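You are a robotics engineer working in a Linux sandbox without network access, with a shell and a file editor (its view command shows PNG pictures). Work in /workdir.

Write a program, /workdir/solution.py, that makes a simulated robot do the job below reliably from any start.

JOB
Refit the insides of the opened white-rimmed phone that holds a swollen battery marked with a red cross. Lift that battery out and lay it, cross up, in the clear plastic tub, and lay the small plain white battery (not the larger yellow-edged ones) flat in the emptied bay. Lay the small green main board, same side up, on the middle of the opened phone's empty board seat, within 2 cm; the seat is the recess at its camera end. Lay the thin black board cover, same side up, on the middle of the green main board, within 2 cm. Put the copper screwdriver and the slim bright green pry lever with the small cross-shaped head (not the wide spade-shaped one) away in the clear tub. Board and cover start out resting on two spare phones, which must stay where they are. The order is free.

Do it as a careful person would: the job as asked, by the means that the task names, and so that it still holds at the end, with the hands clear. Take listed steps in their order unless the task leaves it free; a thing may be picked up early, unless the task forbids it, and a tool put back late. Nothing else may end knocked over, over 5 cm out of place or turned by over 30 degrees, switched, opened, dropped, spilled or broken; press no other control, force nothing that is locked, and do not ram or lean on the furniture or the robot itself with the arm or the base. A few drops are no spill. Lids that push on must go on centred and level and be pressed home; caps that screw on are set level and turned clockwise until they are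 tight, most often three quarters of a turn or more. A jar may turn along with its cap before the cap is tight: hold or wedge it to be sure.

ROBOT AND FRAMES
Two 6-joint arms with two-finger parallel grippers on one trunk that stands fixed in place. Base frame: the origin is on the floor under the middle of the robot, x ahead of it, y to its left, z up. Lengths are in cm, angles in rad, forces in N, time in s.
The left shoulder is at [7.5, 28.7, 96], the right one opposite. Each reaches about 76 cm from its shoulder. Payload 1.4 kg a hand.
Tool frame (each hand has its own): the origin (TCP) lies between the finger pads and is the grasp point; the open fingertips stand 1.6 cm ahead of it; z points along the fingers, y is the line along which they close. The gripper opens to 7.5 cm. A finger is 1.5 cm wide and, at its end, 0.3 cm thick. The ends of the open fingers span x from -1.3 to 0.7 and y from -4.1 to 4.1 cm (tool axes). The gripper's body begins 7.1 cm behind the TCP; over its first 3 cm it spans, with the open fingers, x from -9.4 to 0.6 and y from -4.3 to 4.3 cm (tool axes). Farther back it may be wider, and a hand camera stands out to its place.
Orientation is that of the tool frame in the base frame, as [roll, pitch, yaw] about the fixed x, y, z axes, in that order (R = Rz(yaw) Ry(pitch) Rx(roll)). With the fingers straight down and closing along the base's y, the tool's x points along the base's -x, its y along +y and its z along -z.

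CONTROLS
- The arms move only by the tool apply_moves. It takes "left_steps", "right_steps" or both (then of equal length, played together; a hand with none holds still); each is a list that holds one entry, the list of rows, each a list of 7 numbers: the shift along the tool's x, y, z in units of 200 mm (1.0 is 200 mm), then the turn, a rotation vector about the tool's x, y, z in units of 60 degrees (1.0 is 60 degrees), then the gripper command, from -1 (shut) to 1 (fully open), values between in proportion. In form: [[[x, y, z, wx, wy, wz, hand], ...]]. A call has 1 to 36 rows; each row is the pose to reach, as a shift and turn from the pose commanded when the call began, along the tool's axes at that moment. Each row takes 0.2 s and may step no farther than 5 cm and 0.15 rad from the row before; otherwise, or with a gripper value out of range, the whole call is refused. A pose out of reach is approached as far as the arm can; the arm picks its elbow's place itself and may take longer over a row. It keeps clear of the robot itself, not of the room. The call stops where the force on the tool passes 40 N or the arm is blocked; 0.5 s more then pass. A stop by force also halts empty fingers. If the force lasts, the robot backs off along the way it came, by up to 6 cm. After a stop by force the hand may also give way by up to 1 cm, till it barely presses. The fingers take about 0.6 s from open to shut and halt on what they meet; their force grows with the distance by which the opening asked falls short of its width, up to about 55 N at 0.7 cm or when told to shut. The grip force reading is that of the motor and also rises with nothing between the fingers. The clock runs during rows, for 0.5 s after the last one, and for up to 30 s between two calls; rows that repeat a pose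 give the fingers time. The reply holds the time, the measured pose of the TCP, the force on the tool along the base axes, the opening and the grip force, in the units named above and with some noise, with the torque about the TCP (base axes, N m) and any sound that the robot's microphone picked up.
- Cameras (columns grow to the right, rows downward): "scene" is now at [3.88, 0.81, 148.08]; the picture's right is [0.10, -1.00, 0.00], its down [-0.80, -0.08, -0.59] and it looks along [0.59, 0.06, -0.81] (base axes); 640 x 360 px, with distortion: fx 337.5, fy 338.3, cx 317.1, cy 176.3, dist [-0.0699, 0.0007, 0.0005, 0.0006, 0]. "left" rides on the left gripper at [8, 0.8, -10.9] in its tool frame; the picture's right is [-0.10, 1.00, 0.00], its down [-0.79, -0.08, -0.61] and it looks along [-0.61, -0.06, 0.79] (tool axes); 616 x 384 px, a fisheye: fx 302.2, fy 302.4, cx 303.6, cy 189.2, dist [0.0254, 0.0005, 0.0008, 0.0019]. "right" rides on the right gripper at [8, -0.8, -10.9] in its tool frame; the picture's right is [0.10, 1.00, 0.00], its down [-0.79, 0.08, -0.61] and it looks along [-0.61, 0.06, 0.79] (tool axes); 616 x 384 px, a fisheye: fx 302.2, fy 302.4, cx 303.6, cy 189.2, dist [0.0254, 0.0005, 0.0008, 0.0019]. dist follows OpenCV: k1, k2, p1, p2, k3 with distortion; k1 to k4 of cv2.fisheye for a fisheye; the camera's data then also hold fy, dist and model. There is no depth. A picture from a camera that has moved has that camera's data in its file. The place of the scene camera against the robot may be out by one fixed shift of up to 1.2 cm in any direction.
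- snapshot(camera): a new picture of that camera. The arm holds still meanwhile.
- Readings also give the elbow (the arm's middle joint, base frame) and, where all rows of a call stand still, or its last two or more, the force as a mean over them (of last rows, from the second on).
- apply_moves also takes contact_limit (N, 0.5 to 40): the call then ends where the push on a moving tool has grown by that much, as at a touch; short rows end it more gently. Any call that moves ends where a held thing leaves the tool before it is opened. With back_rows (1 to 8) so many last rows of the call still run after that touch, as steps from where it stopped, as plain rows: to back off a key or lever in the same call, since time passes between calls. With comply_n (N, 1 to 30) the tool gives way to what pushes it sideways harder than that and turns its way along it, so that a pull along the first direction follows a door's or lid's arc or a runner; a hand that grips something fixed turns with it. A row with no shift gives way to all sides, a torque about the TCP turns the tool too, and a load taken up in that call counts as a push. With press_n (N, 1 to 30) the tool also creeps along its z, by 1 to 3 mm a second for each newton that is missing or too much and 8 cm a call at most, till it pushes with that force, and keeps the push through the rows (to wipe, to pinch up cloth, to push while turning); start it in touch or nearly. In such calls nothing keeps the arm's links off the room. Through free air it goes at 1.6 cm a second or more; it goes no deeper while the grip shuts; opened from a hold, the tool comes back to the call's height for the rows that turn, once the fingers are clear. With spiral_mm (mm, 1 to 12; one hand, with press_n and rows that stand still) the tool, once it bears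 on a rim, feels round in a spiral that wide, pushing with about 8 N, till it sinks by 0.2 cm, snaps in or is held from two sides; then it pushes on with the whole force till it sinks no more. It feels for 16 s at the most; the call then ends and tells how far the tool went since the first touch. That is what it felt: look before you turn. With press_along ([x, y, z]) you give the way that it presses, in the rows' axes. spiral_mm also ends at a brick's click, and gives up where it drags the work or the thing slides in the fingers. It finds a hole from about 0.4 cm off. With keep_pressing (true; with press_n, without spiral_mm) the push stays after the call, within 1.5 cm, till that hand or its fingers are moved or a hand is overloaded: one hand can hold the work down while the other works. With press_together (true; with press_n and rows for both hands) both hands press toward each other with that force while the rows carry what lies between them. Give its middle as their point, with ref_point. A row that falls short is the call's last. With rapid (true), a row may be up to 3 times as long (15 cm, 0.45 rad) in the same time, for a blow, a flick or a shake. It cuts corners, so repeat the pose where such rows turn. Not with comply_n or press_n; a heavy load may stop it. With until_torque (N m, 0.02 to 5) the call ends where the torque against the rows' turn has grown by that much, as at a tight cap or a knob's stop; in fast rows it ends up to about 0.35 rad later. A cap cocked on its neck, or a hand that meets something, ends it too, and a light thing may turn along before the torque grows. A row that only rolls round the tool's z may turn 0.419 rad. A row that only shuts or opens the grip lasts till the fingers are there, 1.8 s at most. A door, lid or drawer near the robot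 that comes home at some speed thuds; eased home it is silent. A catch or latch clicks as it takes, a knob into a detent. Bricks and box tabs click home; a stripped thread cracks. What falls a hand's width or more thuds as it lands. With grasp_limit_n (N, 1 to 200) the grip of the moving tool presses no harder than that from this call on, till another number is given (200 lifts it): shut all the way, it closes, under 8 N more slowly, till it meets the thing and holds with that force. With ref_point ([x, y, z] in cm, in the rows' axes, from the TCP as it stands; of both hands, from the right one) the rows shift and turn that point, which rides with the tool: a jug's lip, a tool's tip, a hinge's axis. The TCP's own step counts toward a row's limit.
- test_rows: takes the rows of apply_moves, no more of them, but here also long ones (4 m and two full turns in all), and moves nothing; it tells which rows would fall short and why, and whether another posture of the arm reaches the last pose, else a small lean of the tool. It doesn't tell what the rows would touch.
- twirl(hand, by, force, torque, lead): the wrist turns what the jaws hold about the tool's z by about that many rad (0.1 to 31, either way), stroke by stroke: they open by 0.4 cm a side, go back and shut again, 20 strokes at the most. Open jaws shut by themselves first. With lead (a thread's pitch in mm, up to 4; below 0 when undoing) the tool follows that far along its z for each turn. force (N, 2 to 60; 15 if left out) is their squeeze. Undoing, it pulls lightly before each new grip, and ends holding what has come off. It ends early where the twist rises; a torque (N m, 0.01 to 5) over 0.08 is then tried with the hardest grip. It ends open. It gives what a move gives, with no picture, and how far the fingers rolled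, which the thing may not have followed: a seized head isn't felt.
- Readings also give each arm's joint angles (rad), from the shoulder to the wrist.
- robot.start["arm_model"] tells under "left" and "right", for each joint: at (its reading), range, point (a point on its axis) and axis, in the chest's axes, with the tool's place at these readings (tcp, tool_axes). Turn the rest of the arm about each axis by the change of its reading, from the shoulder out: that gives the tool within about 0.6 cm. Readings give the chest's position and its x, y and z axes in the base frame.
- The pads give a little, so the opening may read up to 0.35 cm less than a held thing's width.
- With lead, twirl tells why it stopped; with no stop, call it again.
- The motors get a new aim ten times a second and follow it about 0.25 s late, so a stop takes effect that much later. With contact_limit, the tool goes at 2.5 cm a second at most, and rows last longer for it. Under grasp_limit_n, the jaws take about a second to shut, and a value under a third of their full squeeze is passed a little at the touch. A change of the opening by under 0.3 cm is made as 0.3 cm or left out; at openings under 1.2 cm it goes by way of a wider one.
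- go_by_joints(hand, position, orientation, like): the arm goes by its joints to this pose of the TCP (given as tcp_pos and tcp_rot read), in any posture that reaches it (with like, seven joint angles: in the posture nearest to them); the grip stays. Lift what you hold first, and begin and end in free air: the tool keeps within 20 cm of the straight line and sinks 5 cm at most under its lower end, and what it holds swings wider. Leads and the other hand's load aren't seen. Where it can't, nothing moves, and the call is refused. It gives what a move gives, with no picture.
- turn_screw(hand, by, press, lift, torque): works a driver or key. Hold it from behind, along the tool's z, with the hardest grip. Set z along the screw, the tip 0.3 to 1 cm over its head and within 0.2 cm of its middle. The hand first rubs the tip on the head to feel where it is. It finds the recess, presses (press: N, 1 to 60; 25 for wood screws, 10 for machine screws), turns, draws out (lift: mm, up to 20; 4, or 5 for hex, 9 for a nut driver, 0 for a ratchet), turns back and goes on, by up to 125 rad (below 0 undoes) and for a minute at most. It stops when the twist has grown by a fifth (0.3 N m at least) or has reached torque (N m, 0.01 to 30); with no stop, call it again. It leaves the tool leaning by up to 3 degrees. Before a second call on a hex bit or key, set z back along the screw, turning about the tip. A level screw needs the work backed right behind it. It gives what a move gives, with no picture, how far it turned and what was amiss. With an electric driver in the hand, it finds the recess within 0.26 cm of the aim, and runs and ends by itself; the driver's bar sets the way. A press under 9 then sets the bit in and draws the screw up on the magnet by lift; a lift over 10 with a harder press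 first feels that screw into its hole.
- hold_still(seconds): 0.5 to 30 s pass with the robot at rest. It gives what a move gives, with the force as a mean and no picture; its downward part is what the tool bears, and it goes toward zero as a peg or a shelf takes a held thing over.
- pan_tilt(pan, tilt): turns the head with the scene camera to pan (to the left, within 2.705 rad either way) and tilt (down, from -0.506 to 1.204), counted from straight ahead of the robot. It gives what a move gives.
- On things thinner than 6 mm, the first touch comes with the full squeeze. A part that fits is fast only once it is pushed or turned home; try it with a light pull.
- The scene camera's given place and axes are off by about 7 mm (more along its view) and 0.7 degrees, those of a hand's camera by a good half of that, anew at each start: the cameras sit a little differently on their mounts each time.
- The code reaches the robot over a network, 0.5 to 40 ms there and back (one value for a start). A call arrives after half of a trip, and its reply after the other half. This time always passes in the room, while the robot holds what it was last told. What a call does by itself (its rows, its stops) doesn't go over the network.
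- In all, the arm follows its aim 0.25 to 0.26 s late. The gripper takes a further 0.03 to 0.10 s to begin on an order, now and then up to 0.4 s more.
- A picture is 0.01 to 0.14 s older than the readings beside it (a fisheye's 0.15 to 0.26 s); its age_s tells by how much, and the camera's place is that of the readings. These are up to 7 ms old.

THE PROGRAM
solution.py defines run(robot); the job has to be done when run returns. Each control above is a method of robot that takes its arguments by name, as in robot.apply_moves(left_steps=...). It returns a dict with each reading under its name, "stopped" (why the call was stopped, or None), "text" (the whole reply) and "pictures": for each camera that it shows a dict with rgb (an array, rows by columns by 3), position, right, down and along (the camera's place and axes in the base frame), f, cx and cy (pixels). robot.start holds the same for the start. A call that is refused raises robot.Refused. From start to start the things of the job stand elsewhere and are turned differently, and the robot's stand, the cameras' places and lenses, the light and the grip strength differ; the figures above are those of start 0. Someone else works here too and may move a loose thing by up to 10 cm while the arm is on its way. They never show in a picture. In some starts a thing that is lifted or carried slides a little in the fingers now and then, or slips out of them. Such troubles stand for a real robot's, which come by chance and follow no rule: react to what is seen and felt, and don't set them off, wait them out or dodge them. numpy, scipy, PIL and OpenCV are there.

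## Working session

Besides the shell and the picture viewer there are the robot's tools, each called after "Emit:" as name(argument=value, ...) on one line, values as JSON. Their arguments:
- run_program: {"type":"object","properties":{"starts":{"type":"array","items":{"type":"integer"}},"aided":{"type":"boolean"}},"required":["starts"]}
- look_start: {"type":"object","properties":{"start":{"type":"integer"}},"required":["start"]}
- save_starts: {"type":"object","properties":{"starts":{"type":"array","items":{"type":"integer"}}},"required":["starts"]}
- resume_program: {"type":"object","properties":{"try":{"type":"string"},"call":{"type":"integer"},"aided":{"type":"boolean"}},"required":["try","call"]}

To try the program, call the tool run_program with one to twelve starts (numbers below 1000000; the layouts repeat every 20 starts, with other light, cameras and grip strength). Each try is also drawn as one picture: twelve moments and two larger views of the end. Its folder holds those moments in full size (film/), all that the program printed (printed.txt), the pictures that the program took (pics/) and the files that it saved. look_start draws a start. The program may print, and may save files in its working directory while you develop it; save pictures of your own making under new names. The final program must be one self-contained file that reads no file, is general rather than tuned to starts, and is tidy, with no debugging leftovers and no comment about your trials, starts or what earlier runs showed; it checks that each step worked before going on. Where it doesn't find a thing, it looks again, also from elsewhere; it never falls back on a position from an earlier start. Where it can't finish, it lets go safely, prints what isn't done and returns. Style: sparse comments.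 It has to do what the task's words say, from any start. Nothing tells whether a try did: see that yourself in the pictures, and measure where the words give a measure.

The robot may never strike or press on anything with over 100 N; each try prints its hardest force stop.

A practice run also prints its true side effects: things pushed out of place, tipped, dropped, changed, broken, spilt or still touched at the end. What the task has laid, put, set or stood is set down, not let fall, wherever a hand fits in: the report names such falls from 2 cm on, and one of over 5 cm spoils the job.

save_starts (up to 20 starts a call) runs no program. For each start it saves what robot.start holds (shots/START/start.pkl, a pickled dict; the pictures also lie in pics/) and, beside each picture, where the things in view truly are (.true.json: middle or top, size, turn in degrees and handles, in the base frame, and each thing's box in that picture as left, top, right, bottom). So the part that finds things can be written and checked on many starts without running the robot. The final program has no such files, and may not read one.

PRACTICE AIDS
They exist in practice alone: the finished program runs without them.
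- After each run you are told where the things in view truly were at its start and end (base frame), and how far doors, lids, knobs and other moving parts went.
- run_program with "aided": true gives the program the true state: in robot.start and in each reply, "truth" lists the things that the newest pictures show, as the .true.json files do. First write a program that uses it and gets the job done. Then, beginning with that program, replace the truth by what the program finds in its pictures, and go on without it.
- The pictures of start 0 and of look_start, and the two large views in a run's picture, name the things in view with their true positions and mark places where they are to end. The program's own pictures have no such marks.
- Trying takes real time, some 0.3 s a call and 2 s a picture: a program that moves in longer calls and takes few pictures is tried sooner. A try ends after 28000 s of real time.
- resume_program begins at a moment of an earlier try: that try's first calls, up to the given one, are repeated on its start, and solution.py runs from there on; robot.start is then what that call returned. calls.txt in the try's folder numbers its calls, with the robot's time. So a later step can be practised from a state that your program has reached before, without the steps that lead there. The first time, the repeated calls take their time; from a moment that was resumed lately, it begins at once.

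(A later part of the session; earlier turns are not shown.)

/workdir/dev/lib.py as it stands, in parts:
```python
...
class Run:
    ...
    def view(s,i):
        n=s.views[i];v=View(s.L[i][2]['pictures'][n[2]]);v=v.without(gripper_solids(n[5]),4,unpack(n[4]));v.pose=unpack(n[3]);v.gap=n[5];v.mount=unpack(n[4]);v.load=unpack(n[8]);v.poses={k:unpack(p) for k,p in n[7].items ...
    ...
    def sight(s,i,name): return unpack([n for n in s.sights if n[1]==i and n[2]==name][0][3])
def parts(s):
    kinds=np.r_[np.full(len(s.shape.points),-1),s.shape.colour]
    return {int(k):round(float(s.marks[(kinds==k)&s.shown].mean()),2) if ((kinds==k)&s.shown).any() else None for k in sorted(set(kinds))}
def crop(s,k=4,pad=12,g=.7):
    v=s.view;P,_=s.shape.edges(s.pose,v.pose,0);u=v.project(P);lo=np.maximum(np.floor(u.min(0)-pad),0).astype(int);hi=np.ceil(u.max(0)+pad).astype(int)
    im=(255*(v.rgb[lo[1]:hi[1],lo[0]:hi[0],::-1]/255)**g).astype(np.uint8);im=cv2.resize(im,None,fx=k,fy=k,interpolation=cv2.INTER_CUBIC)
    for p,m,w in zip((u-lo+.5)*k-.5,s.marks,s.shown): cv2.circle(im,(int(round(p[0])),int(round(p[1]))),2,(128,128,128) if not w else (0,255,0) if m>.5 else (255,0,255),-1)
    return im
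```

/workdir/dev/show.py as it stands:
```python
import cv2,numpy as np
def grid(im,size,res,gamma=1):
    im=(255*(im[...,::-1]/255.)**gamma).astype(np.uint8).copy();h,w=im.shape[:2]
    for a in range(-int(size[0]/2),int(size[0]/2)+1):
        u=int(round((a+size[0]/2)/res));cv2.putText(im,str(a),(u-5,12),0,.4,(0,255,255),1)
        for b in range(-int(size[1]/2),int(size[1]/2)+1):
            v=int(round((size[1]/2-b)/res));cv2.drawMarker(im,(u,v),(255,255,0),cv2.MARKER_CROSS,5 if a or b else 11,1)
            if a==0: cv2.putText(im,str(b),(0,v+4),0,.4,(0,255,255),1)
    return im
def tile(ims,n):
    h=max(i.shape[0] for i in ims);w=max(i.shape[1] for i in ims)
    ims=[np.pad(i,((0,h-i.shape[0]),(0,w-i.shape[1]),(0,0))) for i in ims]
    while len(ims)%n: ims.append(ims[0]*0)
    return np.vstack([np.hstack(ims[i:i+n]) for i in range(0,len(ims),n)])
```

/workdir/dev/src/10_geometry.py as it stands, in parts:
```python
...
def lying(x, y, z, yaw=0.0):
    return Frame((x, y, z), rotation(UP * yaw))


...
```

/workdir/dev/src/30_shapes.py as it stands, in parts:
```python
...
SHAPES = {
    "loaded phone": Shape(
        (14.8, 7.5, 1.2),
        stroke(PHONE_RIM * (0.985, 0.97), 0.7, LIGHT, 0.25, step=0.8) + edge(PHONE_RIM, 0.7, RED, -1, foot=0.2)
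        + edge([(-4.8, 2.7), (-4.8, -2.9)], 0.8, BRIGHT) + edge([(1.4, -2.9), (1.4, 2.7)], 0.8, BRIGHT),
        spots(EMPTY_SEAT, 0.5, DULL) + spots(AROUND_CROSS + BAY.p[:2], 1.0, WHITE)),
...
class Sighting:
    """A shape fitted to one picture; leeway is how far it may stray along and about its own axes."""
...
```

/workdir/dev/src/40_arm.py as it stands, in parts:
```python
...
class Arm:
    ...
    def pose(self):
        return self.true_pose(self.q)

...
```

```bash
cd /workdir/dev; cat src/50_bench.py; cat wrap.py; cat lib.py; cat pics.py
```

```text
# ---------------------------------------------------------------- what lies where

class Bench:
    """Keeps track of the things on the table, in the frame of the first scene picture."""

    START_HEIGHT = {"tub": 0, "white battery": 0, "main board": 1, "board cover": 1, "pry lever": 0, "screwdriver": 0.2}
    # The score from which a sighting in a hand picture is believed.
    SURE = {"phone": 0.45, "tub": 0.55, "swollen battery": 0.5, "white battery": 0.62,
            "main board": 0.45, "board cover": 0.48, "screwdriver": 0.4, "pry lever": 0.35}

    def __init__(self, robot):
        self.robot = robot
        self.arms = [Arm(robot, side) for side in SIDE]
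        self.poses, self.carriers, self.seen_in, self.spares = {}, {}, {}, []
        self.cloth = self.area = None

    def solids(self):
        return ([SHAPES[name].solid(pose, 0.6) for name, pose in self.poses.items()]
                + [SHAPES["spare phone"].solid(pose, 0.8) for pose in self.spares])

    def scene(self):
        for arm in self.arms:
            arm.park()
        view = View(self.robot.snapshot(camera="scene")["pictures"]["scene"])
        if self.cloth:
            view.pose = view.given @ self.cloth.view.given.inverse() @ self.cloth.view.pose
        return view

    def locate(self, arm, view):
        """The view without the gripper, at the camera's true pose."""
        view = view.without(gripper_solids(view.gap), 4, arm.mount)
        camera = arm.chain.forward(view.q)[0] @ arm.mount
        doubt = arm.drift.advance(view.q, camera)
        guess = arm.drift.apply(view.q, camera)
        self.cloth.locate(view, self.solids(), guess, doubt)
        arm.drift.learn(camera, view)
        trace_view(self, arm, view, guess)
        return view

    def look(self, arm):
        return self.locate(arm, arm.picture())

    def travel(self, arm, goal, height=TABLE + 7, pace=4.0, detour=(0, 0, 0)):
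        """Takes a hand to the goal, crossing the table with the fingertips at this height or above."""
        for other in self.arms:
            if other is not arm:
                other.park()
        way = []
        if norm(miss(arm.pose, goal) * (1, 1, 0, 6, 6, 6)) > 2:
            way = [arm.eased(pose.shifted(UP * max(height - pose(TIP)[2], 0))) for pose in (arm.pose, goal)]
            if norm(detour) > 1:
                halfway = arm.true_pose(np.mean([arm.joints_for(pose) for pose in way], axis=0))
                way.insert(1, arm.eased(halfway.shifted((way[0](TIP) + way[1](TIP)) / 2 + detour - halfway(TIP))))
        arm.go(*way, arm.eased(goal), pace=pace, rest=2)

    def survey(self):
        """Finds the things, and the true places of the cameras."""
        for pan, tilt in ((-0.1, 1.05), (0.3, 0.9), (-0.5, 0.9)):
            self.robot.pan_tilt(pan=pan, tilt=tilt)
            scene = self.scene()
            phone = search(scene, SHAPES["loaded phone"], (20, -40), (75, 40), TABLE)[0]
            if phone.score > 0.4:
                break
        else:
            raise Failed("the opened phone is not in sight")
        middle = phone.pose.p
        self.area = np.maximum(middle[:2] - (16, 48), (18, -65)), np.minimum(middle[:2] + (21, 40), (78, 65))
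        self.poses.update({"phone": phone.pose, "swollen battery": phone.pose @ BAY})
        beside = scene.without(self.solids(), 1)
        for name, height in self.START_HEIGHT.items():
            self.poses[name] = search(beside, SHAPES[name], *self.area, TABLE + height)[0].pose
        for name in ("main board", "board cover"):
            place = self.poses[name].p[:2]
            self.spares.append(search(scene, SHAPES["spare phone"], place - 5, place + 5, TABLE)[0].pose)
        self.cloth = Cloth(scene.without(self.solids(), 2), middle)
        views = self.calibrate([shot for arm in self.arms for shot in self.tour(arm)])
        self.poses["screwdriver"] = self.leads("screwdriver", views[-3:])[0].pose

    def tour(self, arm):
        """Pictures of the phone and of what lies on this arm's side of it."""
        sign, middle = SIDE[arm.side], self.poses["phone"].p
        for offset, yaw, opening in (((-2, 15 * sign, 13), 0.0, FULL_GAP), ((-4, 11 * sign, 9), -0.5 * sign, 2.5),
                                     ((-1, 0, 6.5), 0.0, FULL_GAP)):
            arm.opening = opening
            self.travel(arm, pointing(middle + offset, yaw, 0))
            yield arm, arm.picture()

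    def calibrate(self, shots):
        for arm in self.arms:
            arm.mount = fit_mount([view for owner, view in shots if owner is arm], arm.mount)
        views = [view for view in (self.locate(*shot) for shot in shots) if view.alike]
        self.cloth.level(views, self.solids())
        # The phone's known size tells the true height of the cameras.
        ratios, weights = [1.0], [0.012 ** -2]
        for view in views:
            phone, height = self.near(view, "phone", Sighting.LEVEL), view.pose.p[2] - TABLE
            if phone.score > self.SURE["phone"] and phone.seen > 0.6:
                ratios.append((view.pose.p[2] - phone.pose.p[2]) / height)
                weights.append((0.003 * (norm(view.pose.p - phone.pose.p) / 18) ** 3 / phone.seen ** 2) ** -2)
        trace("scale", (np.array(ratios) - 1) * 100, 100 * np.array(weights) ** -0.5)
        self.cloth.rescale(np.average(ratios, weights=weights), self.poses["phone"].p)
        for arm in self.arms:
            arm.drift = Drift(arm.chain)
        return [self.locate(*shot) for shot in shots]

    def near(self, view, name, leeway, reach=1.5, turn=0.12):
        """The best sighting of a thing round the place where it was last seen."""
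        shape, pose = SHAPES[name], self.poses[name]
        yaws = pose.yaw + np.array([-1, 1]) * min(turn, shape.period / 2)
        found = search(view, shape, pose.p[:2] - reach, pose.p[:2] + reach, pose.p[2], yaws, leeway)
        found.append(Sighting(view, shape, pose, leeway))
        best = max(found, key=lambda sighting: self.merit(name, sighting))
        best = max(best, Sighting(view, shape, best.pose, leeway), key=lambda sighting: sighting.score)
        if name in PLATES and leeway == Sighting.LEVEL:
            tilted = Sighting(view, shape, Sighting(view, shape, best.pose, Sighting.LOOSE).pose, Sighting.LOOSE)
            if tilted.pose.tilt > 0.07 and tilted.score > max(1.2 * best.score, self.SURE[name]):
                return tilted
        return best

    def merit(self, name, sighting):
        """The score, unless the sighting is of the other battery."""
        if name == "white battery":
            for turn in np.arange(4) * np.pi / 2:
                other = Sighting(sighting.view, SHAPES["swollen battery"], sighting.pose @ lying(0, 0, -0.2, turn))
                if other.score > 0.85 * sighting.score:
                    return 0.0
            if norm(sighting.pose.p - self.poses["swollen battery"].p) < 2.5:
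                return 0.0
        return sighting.score

    def note(self, name, pose):
        for rider, carrier in self.carriers.items():
            if carrier == name:
                self.poses[rider] = pose @ self.poses[name].inverse() @ self.poses[rider]
        self.poses[name] = pose

    def spot(self, view, name, trust=1.0, tracking=False):
        """Finds a thing in a hand picture, also if it has been moved, and notes its pose."""
        leeway, sure = Sighting.LEVEL if name in PLATES + TOOLS else Sighting.FLAT, self.SURE[name]
        self.poses[name] = lying(*self.poses[name].p[:2], max(self.poses[name].p[2], TABLE), self.poses[name].yaw)
        found = self.near(view, name, leeway)
        trace_sighting(self, name, found, "near")
        score = self.merit(name, found)
        if score < (0.6 if tracking else 1.3) * sure:
            moved = self.near(view, name, leeway, 11, np.pi)
            trace_sighting(self, name, moved, "wide")
            if self.merit(name, moved) > max(sure, 1.1 * score) and (moved.seen > 0.75 or leeway == Sighting.FLAT):
                found, score = moved, moved.score
        if score < trust * sure:
            raise Lost(name)
        self.note(name, found.pose)
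        self.seen_in[name] = view
        return found.pose

    def leads(self, name, views):
        """Where a thing might be, likeliest first."""
        found = [sighting for view in views for sighting in search(view, SHAPES[name], *self.area, TABLE + 0.3)]
        work = self.poses["phone"].p
        found.sort(key=lambda sighting: 0.005 * norm(sighting.pose.p - work) - self.merit(name, sighting))
        return [a for i, a in enumerate(found) if all(norm(a.pose.p - b.pose.p) > 4 for b in found[:i])]

    def inspect(self, place, yaw=0.0, height=9.0):
        """A picture of a place from above, by the nearer hand."""
        arm = min(self.arms, key=lambda arm: norm(place[:2] - arm.chain.points[0, :2]) + 6 * arm.parked)
        arm.opening = FULL_GAP
        self.travel(arm, pointing((*place[:2], TABLE + height), -yaw * SIDE[arm.side], 0))
        return self.look(arm)

    def find(self, name):
        """Looks for a lost thing: where it was, where the head sees its like, then all over the table."""
        def places():
            last = self.poses[name].p
            yield last, 0.0
            for lead in self.leads(name, [self.scene()])[:3]:
                yield lead.pose.p, 0.0
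            yield last, 0.9
            for place in plane_grid(self.area[0] + 9, self.area[1] - 4, 16.0, TABLE).reshape(-1, 3):
                yield place, 0.0

        known = self.poses[name]
        for place, yaw in places():
            with suppress(Failed):
                view = self.inspect(place, yaw)
                for height in (0, 1) if name in PLATES + TOOLS else (0,):
                    self.poses[name] = lying(*place[:2], TABLE + height, known.yaw)
                    with suppress(Lost):
                        return self.spot(view, name)
            self.poses[name] = known
        raise Failed(f"the {name} is nowhere to be seen")




# ================================================================ dev wrapper
import pickle, sys, time, traceback
np.set_printoptions(precision=2, suppress=True, linewidth=200)
DEG = np.array([1, 1, 1, 57.3, 57.3, 57.3])
NOTES = []
class Spy:
    def __init__(s, robot):
        s.robot = robot; s.start = robot.start; s.Refused = robot.Refused; s.log = [('start', {}, robot.start)]
    def __getattr__(s, name):
        def call(**kw):
            r = getattr(s.robot, name)(**kw); s.log.append((name, kw, r))
            extra = {k: v for k, v in r.items() if k not in s.start and 'mean' not in k and 'allow' not in k and k != 'taken' and 'stop' not in k}
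            if extra or r.get('stopped'): trace('!!', name, str(r.get('stopped'))[:70], extra)
            return r
        return call
def trace(*a):
    print('[%d]' % (len(SPY.log) - 1), *[round(float(x), 2) if isinstance(x, (float, np.floating)) else x for x in a], file=OUT)
def pack(f): return None if f is None else (f.p, f.R)
def trace_view(bench, arm, view, guess):
    idx = next(i for i in range(len(SPY.log) - 1, 0, -1) if SPY.log[i][0] == 'snapshot' and np.array_equal(list(SPY.log[i][2]['pictures'].values())[0]['rgb'][:20], view.rgb[:20]))
    NOTES.append(('view', idx, arm.side, pack(view.pose), pack(arm.mount), view.gap, view.q, {k: pack(v) for k, v in bench.poses.items()}, pack(arm.load), pack(guess), pack(bench.cloth.view.pose), view.alike))
    trace('    view', idx, arm.side[0], view.alike, guess.step_to(view.pose) * DEG)
TRUE = {'phone': 'opened phone', 'tub': 'parts tub', 'white battery': 'spare battery'}
def trace_sighting(bench, name, s, tag):
    t = SPY.log[-1][2].get('truth') or []
    t = [x for x in (t if isinstance(t, list) else t['things']) if x['name'] == TRUE.get(name, name) and 'centre' in x]
    NOTES.append(('sight', len(SPY.log) - 1, name, pack(s.pose), s.score, tag))
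    trace('    see', name, tag, 'score', s.score, 'seen', s.seen, s.pose.p, 'yaw', np.degrees(s.pose.yaw), 'tilt', np.degrees(s.pose.tilt), *(['true', t[0]['centre'], t[0].get('foot_top_z')] if t else []))
_run = run
def run(robot):
    global SPY, OUT
    SPY = Spy(robot); OUT = open('out.txt', 'w', buffering=1); t = time.process_time()
    try: _run(SPY)
    finally:
        trace('cpu', time.process_time() - t); pickle.dump(SPY.log, open('log.pkl', 'wb')); pickle.dump(NOTES, open('notes.pkl', 'wb'))
import os
os.environ['OMP_NUM_THREADS']=os.environ['OPENBLAS_NUM_THREADS']='1'
import glob,pickle,sys,time,json
for _f in sorted(glob.glob('/workdir/dev/src/*.py')): exec(compile(open(_f).read(),_f,'exec'))
np.set_printoptions(precision=2,suppress=True,linewidth=200)
from show import grid as gridded, tile
def ortho(v,pose,size,res,z=0,g=1):
    a=np.arange(-size[0]/2,size[0]/2+1e-6,res);b=np.arange(-size[1]/2,size[1]/2+1e-6,res);A,B=np.meshgrid(a,-b)
    return gridded(np.clip(sample(v.rgb,v.project(pose(np.stack([A,B,A*0+z],-1))),cv2.INTER_CUBIC),0,255),size,res,g)
def layout(s):
    T={}
    for f in glob.glob(f'/workdir/shots/{s%20}/pics/*.true.json'):
        for t in json.load(open(f))['things']:
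            if 'centre' in t and 'yaw' in t:T[t['name']]=t
    c=T['opened phone']['centre']
    T['small phone']=dict(centre=[c[0]+9,c[1]+13,76.5],size=[5.9,11.6,1],yaw=0,foot_top_z=[76,77])
    return T
def true_solids(T):
    out=[]
    for n,t in T.items():
        s=t['size'][:2] if n!='screwdriver' else [1,13]
        out.append(lying(*t['centre'][:2],0,np.radians(t['yaw']))([(a*(s[0]/2+.7),b*(s[1]/2+.7),z) for a in(-1,1) for b in(-1,1) for z in(76,t['foot_top_z'][1])]))
    return out
NAMES={'phone':('opened phone',90,0),'tub':('parts tub',0,0),'swollen battery':('swollen battery',90,-.22),'white battery':('spare battery',90,-.22),'main board':('main board',0,0),'board cover':('board cover',90,0),'screwdriver':('screwdriver',90,-.4),'pry lever':('pry lever',-90,0),'spare phone':('small phone',90,0)}
def true_pose(T,n):
    k,dy,dx=NAMES[n];t=T[k];f=lying(*t['centre'][:2],{'screwdriver':76.2,'swollen battery':76.35}.get(n,t['foot_top_z'][0]),np.radians(t['yaw']+dy));return f@Frame((dx,0,0))
def overlay(s,size=None,res=.02,g=.8):
    sh=s.shape;size=size or tuple(np.ceil(sh.size[:2]+1.5));v=s.view;z=np.median(sh.points[:,2])
    im=ortho(v,s.pose,size,res,z,g)
    P,_=sh.edges(s.pose,v.pose,0);inv=s.pose.inverse();P=inv(P);c=inv(v.pose.p);P=c+(P-c)*((z-c[2])/(P[:,2]-c[2]))[:,None]
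    for p,m,w in zip(P,s.marks,s.shown): cv2.circle(im,(int(round((p[0]+size[0]/2)/res)),int(round((size[1]/2-p[1])/res))),2,(128,128,128) if not w else (0,255,0) if m>.5 else (255,0,255),-1)
    return im
def segments(sh):
    key=np.c_[sh.out[:,:2].round(2),sh.channel,sh.sign,(sh.points*sh.out).sum(1).round(2),sh.points[:,2]]
    return np.r_[0,np.cumsum(abs(np.diff(key,axis=0)).max(1)>1e-3)]
def regress(sights,minn=1):
    sh=sights[0].shape;seg=segments(sh);rows=[]
    for s in sights:
        v=s.view;px=norm(s.pose.p-v.pose.p)/v.focal[0]
        P,ac,off,st,shown=s.measure(px,3.5);out=sh.out@s.pose.R.T;u=v.project(P)
        a=((v.project(P+1e-3*out)-u)*ac).sum(1)*1e3;b=((v.project(P+1e-3*s.pose.R[:,2])-u)*ac).sum(1)*1e3
        wall=(((v.pose.p-P)*out).sum(1)>0)&(sh.foot!=sh.points[:,2])
        rows.append(np.c_[seg,a,b*~wall,b*wall,off,st*shown])
    R=np.vstack(rows);o=[]
    for k in range(seg.max()+1):
        r=R[R[:,0]==k];x=np.zeros(3);m=seg==k
        if m.sum()<minn:continue
        for _ in range(8):
            w=r[:,5]/(1+(r[:,4]-r[:,1:4]@x)**2)/m.sum();x=np.linalg.solve((r[:,1:4].T*w)@r[:,1:4]+np.diag([1,8,8]),(r[:,1:4].T*w)@r[:,4])
        o.append('c%d%+d(%.2f %.2f %.2f)n(%.1f %.1f): d%+.2f z%+.2f f%+.2f s%.1f'%(sh.channel[m][0],sh.sign[m][0],*sh.points[m].mean(0),*sh.out[m][0,:2],*x,r[:,5].mean()))
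    for i in range(0,len(o),3):print('  '+' | '.join(o[i:i+3]))

def trace(*a): pass
trace_view=trace_sighting=trace
def unpack(t): return None if t is None else Frame(*t)
class Run:
    def __init__(s,name):
        s.name=name;d=f'/workdir/runs/{name}/';s.L=pickle.load(open(d+'log.pkl','rb'));s.N=pickle.load(open(d+'notes.pkl','rb'))
        s.views={n[1]:n for n in s.N if n[0]=='view'};s.sights=[n for n in s.N if n[0]=='sight']
    def view(s,i):
        n=s.views[i];v=View(s.L[i][2]['pictures'][n[2]]);v=v.without(gripper_solids(n[5]),4,unpack(n[4]));v.pose=unpack(n[3]);v.gap=n[5];v.mount=unpack(n[4]);v.load=unpack(n[8]);v.poses={k:unpack(p) for k,p in n[7].items()};return v
    def truth(s,i):
        t=s.L[i][2].get('truth') or [];return {x['name']:x for x in (t if isinstance(t,list) else t['things']) if 'centre' in x}
    def sight(s,i,name): return unpack([n for n in s.sights if n[1]==i and n[2]==name][0][3])
def parts(s):
    kinds=np.r_[np.full(len(s.shape.points),-1),s.shape.colour]
    return {int(k):round(float(s.marks[(kinds==k)&s.shown].mean()),2) if ((kinds==k)&s.shown).any() else None for k in sorted(set(kinds))}
def crop(s,k=4,pad=12,g=.7):
    v=s.view;P,_=s.shape.edges(s.pose,v.pose,0);u=v.project(P);lo=np.maximum(np.floor(u.min(0)-pad),0).astype(int);hi=np.ceil(u.max(0)+pad).astype(int)
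    im=(255*(v.rgb[lo[1]:hi[1],lo[0]:hi[0],::-1]/255)**g).astype(np.uint8);im=cv2.resize(im,None,fx=k,fy=k,interpolation=cv2.INTER_CUBIC)
    for p,m,w in zip((u-lo+.5)*k-.5,s.marks,s.shown): cv2.circle(im,(int(round(p[0])),int(round(p[1]))),2,(128,128,128) if not w else (0,255,0) if m>.5 else (255,0,255),-1)
    return im
import sys,pickle,numpy as np,cv2
from show import tile
ims=[];cache={}
for a in sys.argv[1:]:
    if not a.isdigit(): run=a;L=pickle.load(open(f'/workdir/runs/{run}/log.pkl','rb'));continue
    i=int(a)
    im=np.array(list(L[i][2]['pictures'].values())[0]['rgb'],np.uint8)[...,::-1].copy()
    cv2.putText(im,run[4:]+' '+a,(5,20),0,.6,(255,255,0),2);ims.append(im)
cv2.imwrite('/tmp/a.png',tile(ims,min(3,len(ims)) if len(ims)!=4 else 2))
```

```bash
cd /workdir/dev; cat > t.py <<'E'
from lib import *
r=Run('013_start16');ims=[]
for i in (53,55,61,72):
    v=r.view(i);p=r.sight(i,'screwdriver');s=Sighting(v,SHAPES['screwdriver'],p,Sighting.LEVEL);print(i,s.score,s.pose.p,parts(s),v.pose.p)
    ims.append(crop(s,3,25))
    s=Sighting(v,SHAPES['screwdriver'],lying(41.8,p.p[1],76.25,p.yaw),Sighting.LEVEL);print(i,s.score,s.pose.p,parts(s))
    ims.append(crop(s,3,25))
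cv2.imwrite('/tmp/a.png',tile(ims,8))
E
python3 t.py
```

```text
53 0.6388027401388936 [41.82 -9.7  76.25] {-1: 0.7, 1: 1.0, 3: 1.0, 4: 0.92} [ 33.93 -10.12  93.88]
53 0.6277897213081567 [41.82 -9.71 76.25] {-1: 0.68, 1: 1.0, 3: 1.0, 4: 0.92}
55 0.5960859196380164 [41.67 -9.73 77.18] {-1: 0.66, 1: 0.97, 3: 0.98, 4: 0.95} [ 33.92 -10.12  90.38]
55 0.5775324666946542 [41.68 -9.74 77.1 ] {-1: 0.64, 1: 0.96, 3: 0.99, 4: 0.95}
61 0.33315883242056543 [41.52 -9.7  77.48] {-1: 0.61, 1: 0.6, 3: 0.99, 4: 0.92} [ 33.68 -10.07  88.47]
61 0.33154205572222223 [41.62 -9.68 76.99] {-1: 0.61, 1: 0.63, 3: 0.99, 4: 0.87}
72 0.48561278323761065 [41.74 -9.79 76.47] {-1: 0.62, 1: 0.89, 3: 0.99, 4: 0.89} [ 33.69 -10.02  90.21]
72 0.4877314432417319 [41.74 -9.79 76.46] {-1: 0.63, 1: 0.88, 3: 0.99, 4: 0.89}
```

View /tmp/a.png

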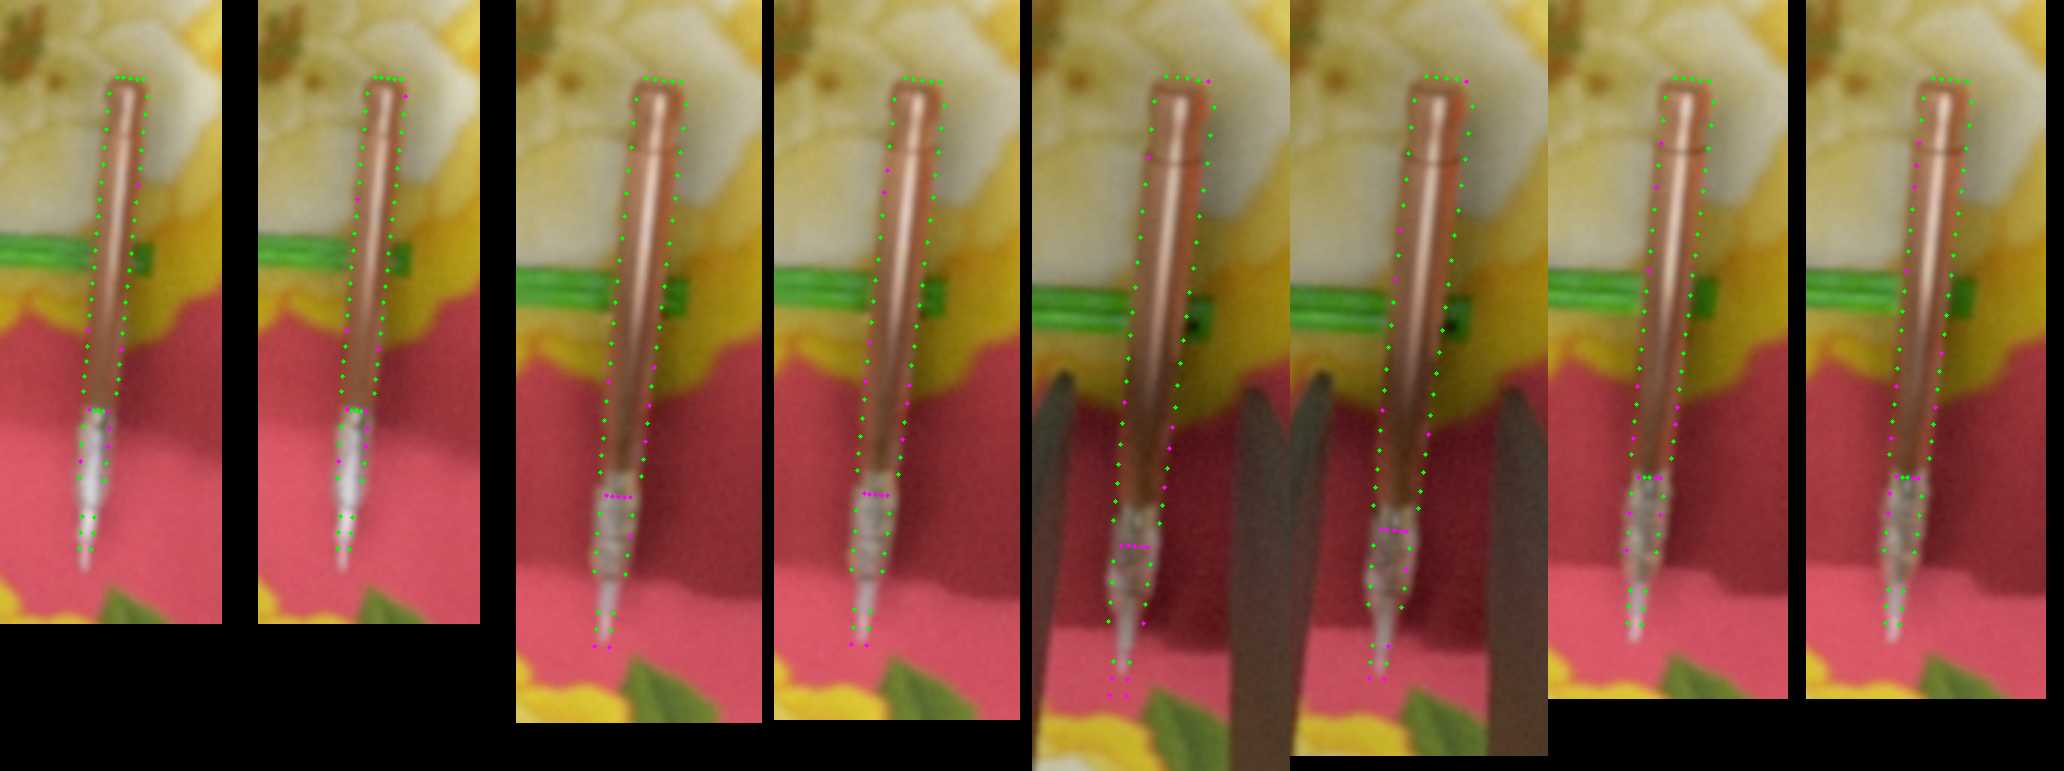

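```bash
cd /workdir; sed -n 86,140p runs/013_start14/out.txt | grep -v ' view ' | cut -c1-200 | head -50; echo; sed -n 72,150p runs/013_start9/out.txt | grep -v ' view ' | cut -c1-200 | head -70
```

```text
[73]     see screwdriver wide score 0.21 seen 0.98 [ 45.01 -18.94  78.33] yaw -0.07 tilt 0.0 true [45.6, -20.0, 76.5] [75.7, 77.4]
[73]    touch [-0.4  -0.02  2.27  0.09  0.22 -0.25] tip [ 44.31 -18.92  76.06]
[77]    gripped 0.0
[77] TROUBLE screwdriver the fingers missed the screwdriver
[81]     see screwdriver near score 0.63 seen 1.0 [ 45.46 -18.88  76.36] yaw -0.78 tilt 0.0 true [45.5, -20.0, 76.6] [75.7, 77.4]
[81]   plan screwdriver right 2.44 lean -0.0 width 0.75 tub [0.   3.9  1.85] 0.0
[83]     see screwdriver near score 0.65 seen 1.0 [ 45.42 -18.89  76.51] yaw -0.27 tilt 0.0 true [45.5, -20.0, 76.6] [75.7, 77.4]
[85]     see screwdriver near score 0.45 seen 1.0 [ 45.19 -18.88  77.36] yaw -0.08 tilt 0.0 true [45.5, -20.0, 76.6] [75.7, 77.4]
[85]    hover [-0.31 -0.03  0.96  0.04  0.14  0.25]
[87]     see screwdriver near score 0.61 seen 1.0 [ 45.17 -18.9   77.42] yaw -0.15 tilt 0.0 true [45.5, -20.0, 76.6] [75.7, 77.4]
[87]    hover [ 0.02  0.02  0.27 -0.06 -0.07 -0.18]
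[88]     lower 0.4 [-0.05  0.    0.23  0.05 -0.09 -0.19]
[89]     lower 1.0 [-0.09 -0.04  0.87  0.05 -0.09 -0.19]
[90]     lower 1.6 [-0.1   0.01  1.42 -0.01  0.07  0.04]
[91]     see screwdriver near score 0.18 seen 1.0 [ 45.02 -18.92  77.73] yaw -0.6 tilt 0.0 true [45.5, -20.0, 76.6] [75.7, 77.4]
[91]     see screwdriver wide score 0.18 seen 1.0 [ 45.02 -18.92  77.73] yaw -0.6 tilt 0.0 true [45.5, -20.0, 76.6] [75.7, 77.4]
[91] TROUBLE screwdriver the screwdriver is not where it was
[94]     see screwdriver near score 0.64 seen 1.0 [ 45.47 -18.87  76.29] yaw -0.63 tilt 0.0 true [45.5, -20.0, 76.6] [75.7, 77.4]
[94]   plan screwdriver right 2.44 lean -0.0 width 0.75 tub [0.   3.9  1.85] 0.0
[96]     see screwdriver near score 0.63 seen 1.0 [ 45.43 -18.9   76.43] yaw -0.25 tilt 0.0 true [45.5, -20.0, 76.6] [75.7, 77.4]
[98]     see screwdriver near score 0.53 seen 1.0 [ 45.21 -18.92  77.31] yaw -0.35 tilt 0.0 true [45.5, -20.0, 76.6] [75.7, 77.4]
[98]    hover [-0.18  0.09  1.    0.3  -0.03 -0.13]
[100]     see screwdriver near score 0.65 seen 1.0 [ 45.17 -18.9   77.4 ] yaw -0.44 tilt 0.0 true [45.5, -20.0, 76.6] [75.7, 77.4]
[100]    hover [ 0.03  0.04  0.31  0.1  -0.26  0.09]
[101]     lower 0.4 [-0.09 -0.1   0.24 -0.14  0.13 -0.03]
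[102]     lower 1.0 [-0.15  0.04  0.87 -0.03  0.24  0.09]
[103]     lower 1.6 [-0.02 -0.1   1.4  -0.03  0.23 -0.14]
[104]     see screwdriver near score 0.13 seen 0.99 [ 44.9  -18.9   78.18] yaw -0.15 tilt 0.0 true [45.5, -20.0, 76.6] [75.7, 77.4]
[104]     see screwdriver wide score 0.17 seen 0.82 [36.01 -8.35 77.37] yaw 90.48 tilt 0.0 true [45.5, -20.0, 76.6] [75.7, 77.4]
[104] TROUBLE screwdriver the screwdriver is not where it was
[107]     see screwdriver near score 0.65 seen 0.99 [ 45.47 -18.89  76.3 ] yaw -0.27 tilt 0.0 true [45.5, -20.0, 76.6] [75.7, 77.4]
[107]   plan screwdriver right 2.44 lean -0.0 width 0.75 tub [0.   3.9  1.85] 0.0
[109]     see screwdriver near score 0.62 seen 1.0 [ 45.43 -18.88  76.44] yaw -0.47 tilt 0.0 true [45.5, -20.0, 76.6] [75.7, 77.4]
[111]     see screwdriver near score 0.47 seen 1.0 [ 45.18 -18.91  77.36] yaw -0.11 tilt 0.0 true [45.5, -20.0, 76.6] [75.7, 77.4]
[111]    hover [-0.23 -0.03  1.06  0.02  0.25  0.75]
[113]     see screwdriver near score 0.69 seen 1.0 [ 45.17 -18.91  77.43] yaw -0.6 tilt 0.0 true [45.5, -20.0, 76.6] [75.7, 77.4]
[113]    hover [ 0.12  0.08  0.47  0.04 -0.35 -0.7 ]
[114]     lower 0.4 [ 0.01 -0.03  0.3  -0.09  0.18  0.05]
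[115]     lower 1.0 [-0.12  0.    0.89  0.19  0.35 -0.02]
[116]     lower 1.6 [-0.12  0.06  1.43  0.02  0.17  0.1 ]

[59]    touch [-0.01 -0.04  1.23 -0.22  0.32 -0.31] tip [39.44 -0.5  76.01]
[65]    gripped 0.06
[65] TROUBLE screwdriver the fingers missed the screwdriver
[69]     see screwdriver near score 0.56 seen 1.0 [40.78 -0.55 76.36] yaw 0.3 tilt 0.0 true [40.6, 0.0, 76.5] [75.7, 77.4]
[69]   plan screwdriver right 1.62 lean -0.0 width 0.75 tub [0.   3.9  1.85] 0.0
[71]     see screwdriver near score 0.57 seen 1.0 [40.76 -0.56 76.39] yaw 0.1 tilt 0.0 true [40.6, 0.0, 76.5] [75.7, 77.4]
[73]     see screwdriver near score 0.5 seen 1.0 [40.6  -0.55 76.85] yaw 0.14 tilt 0.0 true [40.6, 0.0, 76.5] [75.7, 77.4]
[73]    hover [-0.03  0.28  0.6   0.   -0.17  0.53]
[75]     see screwdriver near score 0.54 seen 0.99 [40.52 -0.56 77.29] yaw 0.33 tilt 0.0 true [40.6, 0.0, 76.5] [75.7, 77.4]
[75]    hover [ 0.    0.35  0.88  0.4  -0.27  0.42]
[77]     see screwdriver near score 0.58 seen 1.0 [40.51 -0.58 77.35] yaw 0.28 tilt 0.0 true [40.6, 0.0, 76.5] [75.7, 77.4]
[77]    hover [ 0.15  0.06  0.25  0.23 -0.51  0.04]
[78]     lower 0.4 [ 0.1   0.1   0.39  0.11 -0.13 -0.19]
[79]     lower 1.0 [-0.02 -0.04  0.89  0.07  0.25  0.1 ]
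[80]     lower 1.6 [-0.13  0.04  1.34 -0.28 -0.01 -0.31]
[81]     see screwdriver near score 0.11 seen 1.0 [40.49 -0.56 77.24] yaw 0.34 tilt 0.0 true [40.6, 0.0, 76.5] [75.7, 77.4]
[81]     see screwdriver wide score 0.11 seen 0.8 [31.31  8.06 77.5 ] yaw 90.32 tilt 0.0 true [40.6, 0.0, 76.5] [75.7, 77.4]
[81] TROUBLE screwdriver the screwdriver is not where it was
[84]     see screwdriver near score 0.57 seen 1.0 [40.78 -0.54 76.37] yaw 0.06 tilt 0.0 true [40.6, 0.0, 76.5] [75.7, 77.4]
[84]   plan screwdriver right 1.62 lean -0.0 width 0.75 tub [0.   3.9  1.85] 0.0
[86]     see screwdriver near score 0.57 seen 1.0 [40.73 -0.56 76.45] yaw 0.3 tilt 0.0 true [40.6, 0.0, 76.5] [75.7, 77.4]
[88]     see screwdriver near score 0.55 seen 1.0 [40.51 -0.58 77.3 ] yaw 0.3 tilt 0.0 true [40.6, 0.0, 76.5] [75.7, 77.4]
[88]    hover [-0.32  0.04  0.58  0.01  0.31 -0.03]
[90]     see screwdriver near score 0.56 seen 1.0 [40.5  -0.55 77.36] yaw 0.46 tilt 0.0 true [40.6, 0.0, 76.5] [75.7, 77.4]
[90]    hover [ 0.09  0.22  0.28  0.4  -0.53  0.41]
[91]     lower 0.4 [-0.04 -0.03  0.16  0.11 -0.14  0.02]
[92]     lower 1.0 [-0.04 -0.08  0.95  0.04  0.08 -0.09]
[93]     lower 1.6 [-0.04  0.07  1.43 -0.19 -0.1   0.12]
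[94]     see screwdriver near score 0.22 seen 1.0 [40.49 -0.61 77.22] yaw -0.37 tilt 0.0 true [40.6, 0.0, 76.5] [75.7, 77.4]
[94]     see screwdriver wide score 0.22 seen 1.0 [40.49 -0.61 77.22] yaw -0.37 tilt 0.0 true [40.6, 0.0, 76.5] [75.7, 77.4]
[94]    touch [-0.07 -0.01  1.21 -0.22  0.1  -0.69] tip [39.46 -0.6  76.01]
[98]    gripped 0.0
[98] TROUBLE screwdriver the fingers missed the screwdriver
[102]     see screwdriver near score 0.58 seen 1.0 [40.8  -0.53 76.25] yaw 0.2 tilt 0.0 true [40.6, 0.0, 76.5] [75.7, 77.4]
[102]   plan screwdriver right 2.62 lean -0.0 width 0.75 tub [0.   3.9  1.85] 0.0
[104]     see screwdriver near score 0.59 seen 1.0 [41.14 -0.52 76.48] yaw 0.32 tilt 0.0 true [40.6, 0.0, 76.5] [75.7, 77.4]
[106]     see screwdriver near score 0.44 seen 1.0 [40.5  -0.58 77.36] yaw 0.39 tilt 0.0 true [40.6, 0.0, 76.5] [75.7, 77.4]
[106]    hover [-0.4   0.13  0.83  0.01 -0.1  -0.05]
[108]     see screwdriver near score 0.57 seen 1.0 [40.5  -0.56 77.35] yaw 0.38 tilt 0.0 true [40.6, 0.0, 76.5] [75.7, 77.4]
[108]    hover [ 0.06  0.36  0.09  0.44 -0.2   0.52]
[109]     lower 0.4 [-0.02  0.02  0.16 -0.17  0.07 -0.17]
[110]     lower 1.0 [-0.03 -0.03  0.94  0.09  0.18  0.06]
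[111]     lower 1.6 [-0.06 -0.03  1.39 -0.02 -0.11  0.16]
[112]     see screwdriver near score 0.13 seen 0.91 [42.04 -0.59 77.48] yaw 0.01 tilt 0.0 true [40.6, 0.0, 76.5] [75.7, 77.4]
[112]     see screwdriver wide score 0.13 seen 0.91 [42.07 -0.6  77.44] yaw -0.03 tilt 0.0 true [40.6, 0.0, 76.5] [75.7, 77.4]
[112] TROUBLE screwdriver the screwdriver is not where it was
[115]     see screwdriver near score 0.58 seen 1.0 [40.78 -0.54 76.33] yaw 0.07 tilt 0.0 true [40.6, 0.0, 76.5] [75.7, 77.4]
[115]   plan screwdriver right 2.62 lean -0.0 width 0.75 tub [0.   3.9  1.85] 0.0
[117]     see screwdriver near score 0.54 seen 1.0 [40.74 -0.56 76.39] yaw 0.03 tilt 0.0 true [40.6, 0.0, 76.5] [75.7, 77.4]
[119]     see screwdriver near score 0.55 seen 1.0 [40.54 -0.55 77.26] yaw 0.48 tilt 0.0 true [40.6, 0.0, 76.5] [75.7, 77.4]
[119]    hover [-0.31  0.01  0.75  0.15  0.34  0.69]
[121]     see screwdriver near score 0.58 seen 1.0 [40.49 -0.57 77.36] yaw 0.22 tilt 0.0 true [40.6, 0.0, 76.5] [75.7, 77.4]
[121]    hover [ 0.17  0.29  0.49  0.6  -0.6  -0.18]
[122]     lower 0.4 [-0.01 -0.13  0.18 -0.25 -0.01 -0.01]
[123]     lower 1.0 [ 0.03  0.08  0.91 -0.05  0.16  0.16]
[124]     lower 1.6 [ 0.05  0.01  1.49 -0.02  0.   -0.25]
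[125]     see screwdriver near score 0.19 seen 1.0 [40.46 -0.57 77.28] yaw 0.06 tilt 0.0 true [40.6, 0.0, 76.5] [75.7, 77.4]
[125]     see screwdriver wide score 0.16 seen 1.0 [40.46 -0.56 77.28] yaw 0.13 tilt 0.0 true [40.6, 0.0, 76.5] [75.7, 77.4]
```

```bash
cd /workdir; grep -n 'TROUBLE\|=====\|review\|!!' runs/013_start9/out.txt | head -30; grep -n 'TROUBLE\|=====\|review\|!!' runs/013_start0/out.txt | head -30; sed -n 150,200p runs/013_start9/out.txt | grep -v ' view ' | cut -c1-200 | head -70
```

```text
14:[18] ===== swollen battery
60:[51] ===== screwdriver
74:[65] TROUBLE screwdriver the fingers missed the screwdriver
95:[81] TROUBLE screwdriver the screwdriver is not where it was
115:[98] TROUBLE screwdriver the fingers missed the screwdriver
133:[112] TROUBLE screwdriver the screwdriver is not where it was
151:[125] TROUBLE screwdriver the screwdriver is not where it was
155:[128] ===== pry lever
209:[169] ===== white battery
247:[197] ===== main board
286:[232] ===== board cover
330:[259] review []
14:[18] ===== swollen battery
81:[63] ===== screwdriver
95:[77] TROUBLE screwdriver the fingers missed the screwdriver
114:[98] TROUBLE screwdriver the fingers missed the screwdriver
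139:[122] TROUBLE screwdriver the fingers missed the screwdriver
158:[140] TROUBLE screwdriver the fingers missed the screwdriver
177:[160] TROUBLE screwdriver the fingers missed the screwdriver
180:[164] ===== pry lever
218:[189] ===== white battery
271:[232] ===== main board
340:[296] ===== board cover
385:[327] review []
[125]     see screwdriver wide score 0.16 seen 1.0 [40.46 -0.56 77.28] yaw 0.13 tilt 0.0 true [40.6, 0.0, 76.5] [75.7, 77.4]
[125] TROUBLE screwdriver the screwdriver is not where it was
[128]     see screwdriver near score 0.49 seen 1.0 [40.77 -0.53 76.34] yaw -0.01 tilt 0.0 true [40.6, 0.0, 76.5] [75.7, 77.4]
[128]     see screwdriver wide score 0.5 seen 1.0 [40.77 -0.53 76.35] yaw 0.06 tilt 0.0 true [40.6, 0.0, 76.5] [75.7, 77.4]
[128] ===== pry lever
[128]   plan pry lever right 0.58 lean -0.0 width 0.7 tub [0.   3.9  1.85] 3.14
[130]     see pry lever near score 0.74 seen 1.0 [38.68 -4.53 75.68] yaw -91.06 tilt 0.0 true [37.8, -4.0, 76.2] [76.0, 76.5]
[132]     see pry lever near score 0.79 seen 1.0 [38.78 -4.4  75.52] yaw -91.14 tilt 0.0 true [37.8, -4.0, 76.2] [76.0, 76.5]
[132]    hover [ 0.37  0.13 -0.25 -0.16  0.1  -0.03]
[133]     lower 0.4 [ 0.14 -0.04 -0.8  -0.06 -0.15 -0.01]
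[134]     lower 1.0 [ 0.13 -0.05 -0.79 -0.   -0.26 -0.01]
[135]     see pry lever near score 0.77 seen 1.0 [38.75 -4.5  75.64] yaw -91.2 tilt 0.0 true [37.8, -4.0, 76.2] [76.0, 76.5]
[135]    touch [ 0.16 -0.02 -0.69 -0.07 -0.24 -0.1 ] tip [38.71 -5.56 76.33]
[137]    gripped 0.61
[139]    lifted 0.61 0.67
[140]     flat/slid 0.64 0.79 [-0.01 -0.09  0.04 -3.32  0.08  0.39]
[140]     see pry lever held score 0.64 seen 0.47 [38.35 -4.68 76.71] yaw -91.78 tilt 0.82 true [37.4, -4.2, 77.3] [76.9, 77.6]
[142]     flat/slid 0.62 0.69 [-0.01  0.03 -0.03 -0.05  8.36 -0.52]
[142]     see pry lever held score 0.62 seen 0.45 [49.57 -5.95 80.87] yaw -88.68 tilt 8.37 true [48.4, -5.8, 81.6] [81.1, 82.2]
[142]     see tub near score 0.18 seen 0.69 [54.06 -4.6  76.  ] yaw 82.45 tilt 0.0 true [53.9, -5.0, 78.0] [76.0, 80.0]
[142]     see tub wide score 0.79 seen 0.61 [54.95 -5.48 76.  ] yaw 71.5 tilt 0.0 true [53.9, -5.0, 78.0] [76.0, 80.0]
[144]     flat/slid 0.64 0.67 [ 0.01  0.02 -0.    0.55 -0.19  0.1 ]
[144]     see pry lever held score 0.64 seen 0.45 [51.25 -4.54 81.34] yaw -109.27 tilt 13.9 true [49.9, -4.5, 82.1] [81.6, 82.7]
[144]     see tub near score 0.74 seen 0.56 [54.85 -5.52 76.  ] yaw 71.87 tilt 0.0 true [53.9, -5.0, 78.0] [76.0, 80.0]
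[146]     flat/slid 0.6 0.68 [-0.04  0.01 -0.02  2.01 11.44  0.4 ]
[146]     see pry lever held score 0.6 seen 0.45 [51.03 -4.64 79.32] yaw -108.95 tilt 11.86 true [49.6, -4.5, 80.1] [79.8, 80.5]
[146]     see tub near score 0.66 seen 0.6 [54.89 -5.39 76.  ] yaw 72.47 tilt 0.0 true [53.9, -5.0, 78.0] [76.0, 80.0]
[146]    hover [ 0.48 -0.06 -0.1  -0.29 -0.27  1.19]
[148]     flat/slid 0.63 0.64 [-0.02 -0.02  0.01 -0.83  0.27  0.02]
[148]     see pry lever held score 0.63 seen 0.45 [51.06 -4.52 79.01] yaw -108.31 tilt 11.81 true [49.6, -4.4, 79.8] [79.5, 80.2]
[148]     see tub near score 0.64 seen 0.59 [54.94 -5.38 76.  ] yaw 72.6 tilt 0.0 true [53.9, -5.0, 78.0] [76.0, 80.0]
[148]    hover [ 0.37 -0.1   0.2  -0.32 -0.37  0.69]
[158]     flat/slid 0.63 0.64 [-0.04  0.04 -0.05  3.8  11.26  1.22]
[158]     see pry lever held score 0.63 seen 0.45 [51.13 -4.22 78.02] yaw -107.0 tilt 12.24 true [49.8, -4.1, 78.9] [78.5, 79.3]
[158]     see tub near score 0.68 seen 0.48 [54.41 -5.6  76.  ] yaw 73.91 tilt 0.0 true [53.4, -5.1, 78.0] [76.0, 80.0]
[158]    hover [-0.39  0.31 -0.11  0.   -0.13  0.67]
[161]     flat/slid 0.63 0.66 [-0.06 -0.15  0.03 -1.3  12.82 -1.53]
[161]     see pry lever held score 0.63 seen 0.45 [51.01 -4.33 78.02] yaw -105.84 tilt 12.35 true [49.7, -4.1, 78.8] [78.4, 79.2]
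[161]     see tub near score 0.74 seen 0.49 [53.95 -5.69 76.  ] yaw 73.83 tilt 0.0 true [52.9, -5.1, 78.0] [76.0, 80.0]
[161]    hover [-0.46  0.67 -0.1   1.71  1.53 -0.55]
```

```bash
cd /workdir/dev; cat > tr.py <<'E'
import sys,pickle,numpy as np
L=pickle.load(open(f'/workdir/runs/{sys.argv[1]}/log.pkl','rb'));last={}
for i,(n,kw,r) in enumerate(L):
    t=r.get('truth') or []
    for x in (t if isinstance(t,list) else t['things']):
        if 'centre' in x and any(a in x['name'] for a in sys.argv[2:]):
            v=np.r_[x['centre'],x.get('yaw',0)/10]
            if x['name'] not in last or abs(v-last[x['name']]).max()>.15: print(i,x['name'],x['centre'],x.get('yaw'),x.get('foot_top_z'));last[x['name']]=v
E
python3 tr.py 013_start9 tub | head -30; sed -n 200,209p ../runs/013_start9/out.txt | grep -v ' view ' | cut -c1-200;python3 pics.py 013_start9 51 142 148 158 161 169
```

```text
0 parts tub [53.0, -6.0, 78.0] -90.0 [76.0, 80.0]
141 parts tub [53.9, -5.0, 78.0] -109.0 [76.0, 80.0]
151 parts tub [53.4, -5.1, 78.0] -108.0 [76.0, 80.0]
159 parts tub [52.9, -5.1, 78.0] -107.0 [76.0, 80.0]
165 parts tub [52.7, -5.1, 78.0] -108.0 [76.0, 80.0]
[161]    hover [-0.46  0.67 -0.1   1.71  1.53 -0.55]
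[164]     flat/slid 0.62 0.69 [-0.01 -0.02  0.01 -0.79  0.23 -0.12]
[164]     see pry lever held score 0.62 seen 0.45 [50.2  -4.69 78.13] yaw -106.99 tilt 10.54 true [48.9, -4.4, 78.9] [78.4, 79.3]
[164]     see tub near score 0.76 seen 0.55 [54.05 -5.62 76.  ] yaw 73.51 tilt 0.0 true [52.9, -5.1, 78.0] [76.0, 80.0]
[164]    hover [ 0.22 -0.08 -0.24  0.19  0.17  0.36]
[169]     see tub near score 0.76 seen 0.7 [53.86 -5.63 76.  ] yaw 72.79 tilt 0.0 true [52.7, -5.1, 78.0] [76.0, 80.0]
[169]     see pry lever near score 0.68 seen 1.0 [49.59 -4.71 76.08] yaw -105.44 tilt 0.0 true [48.4, -4.4, 77.1] [76.1, 78.1]
[169] ===== white battery
```

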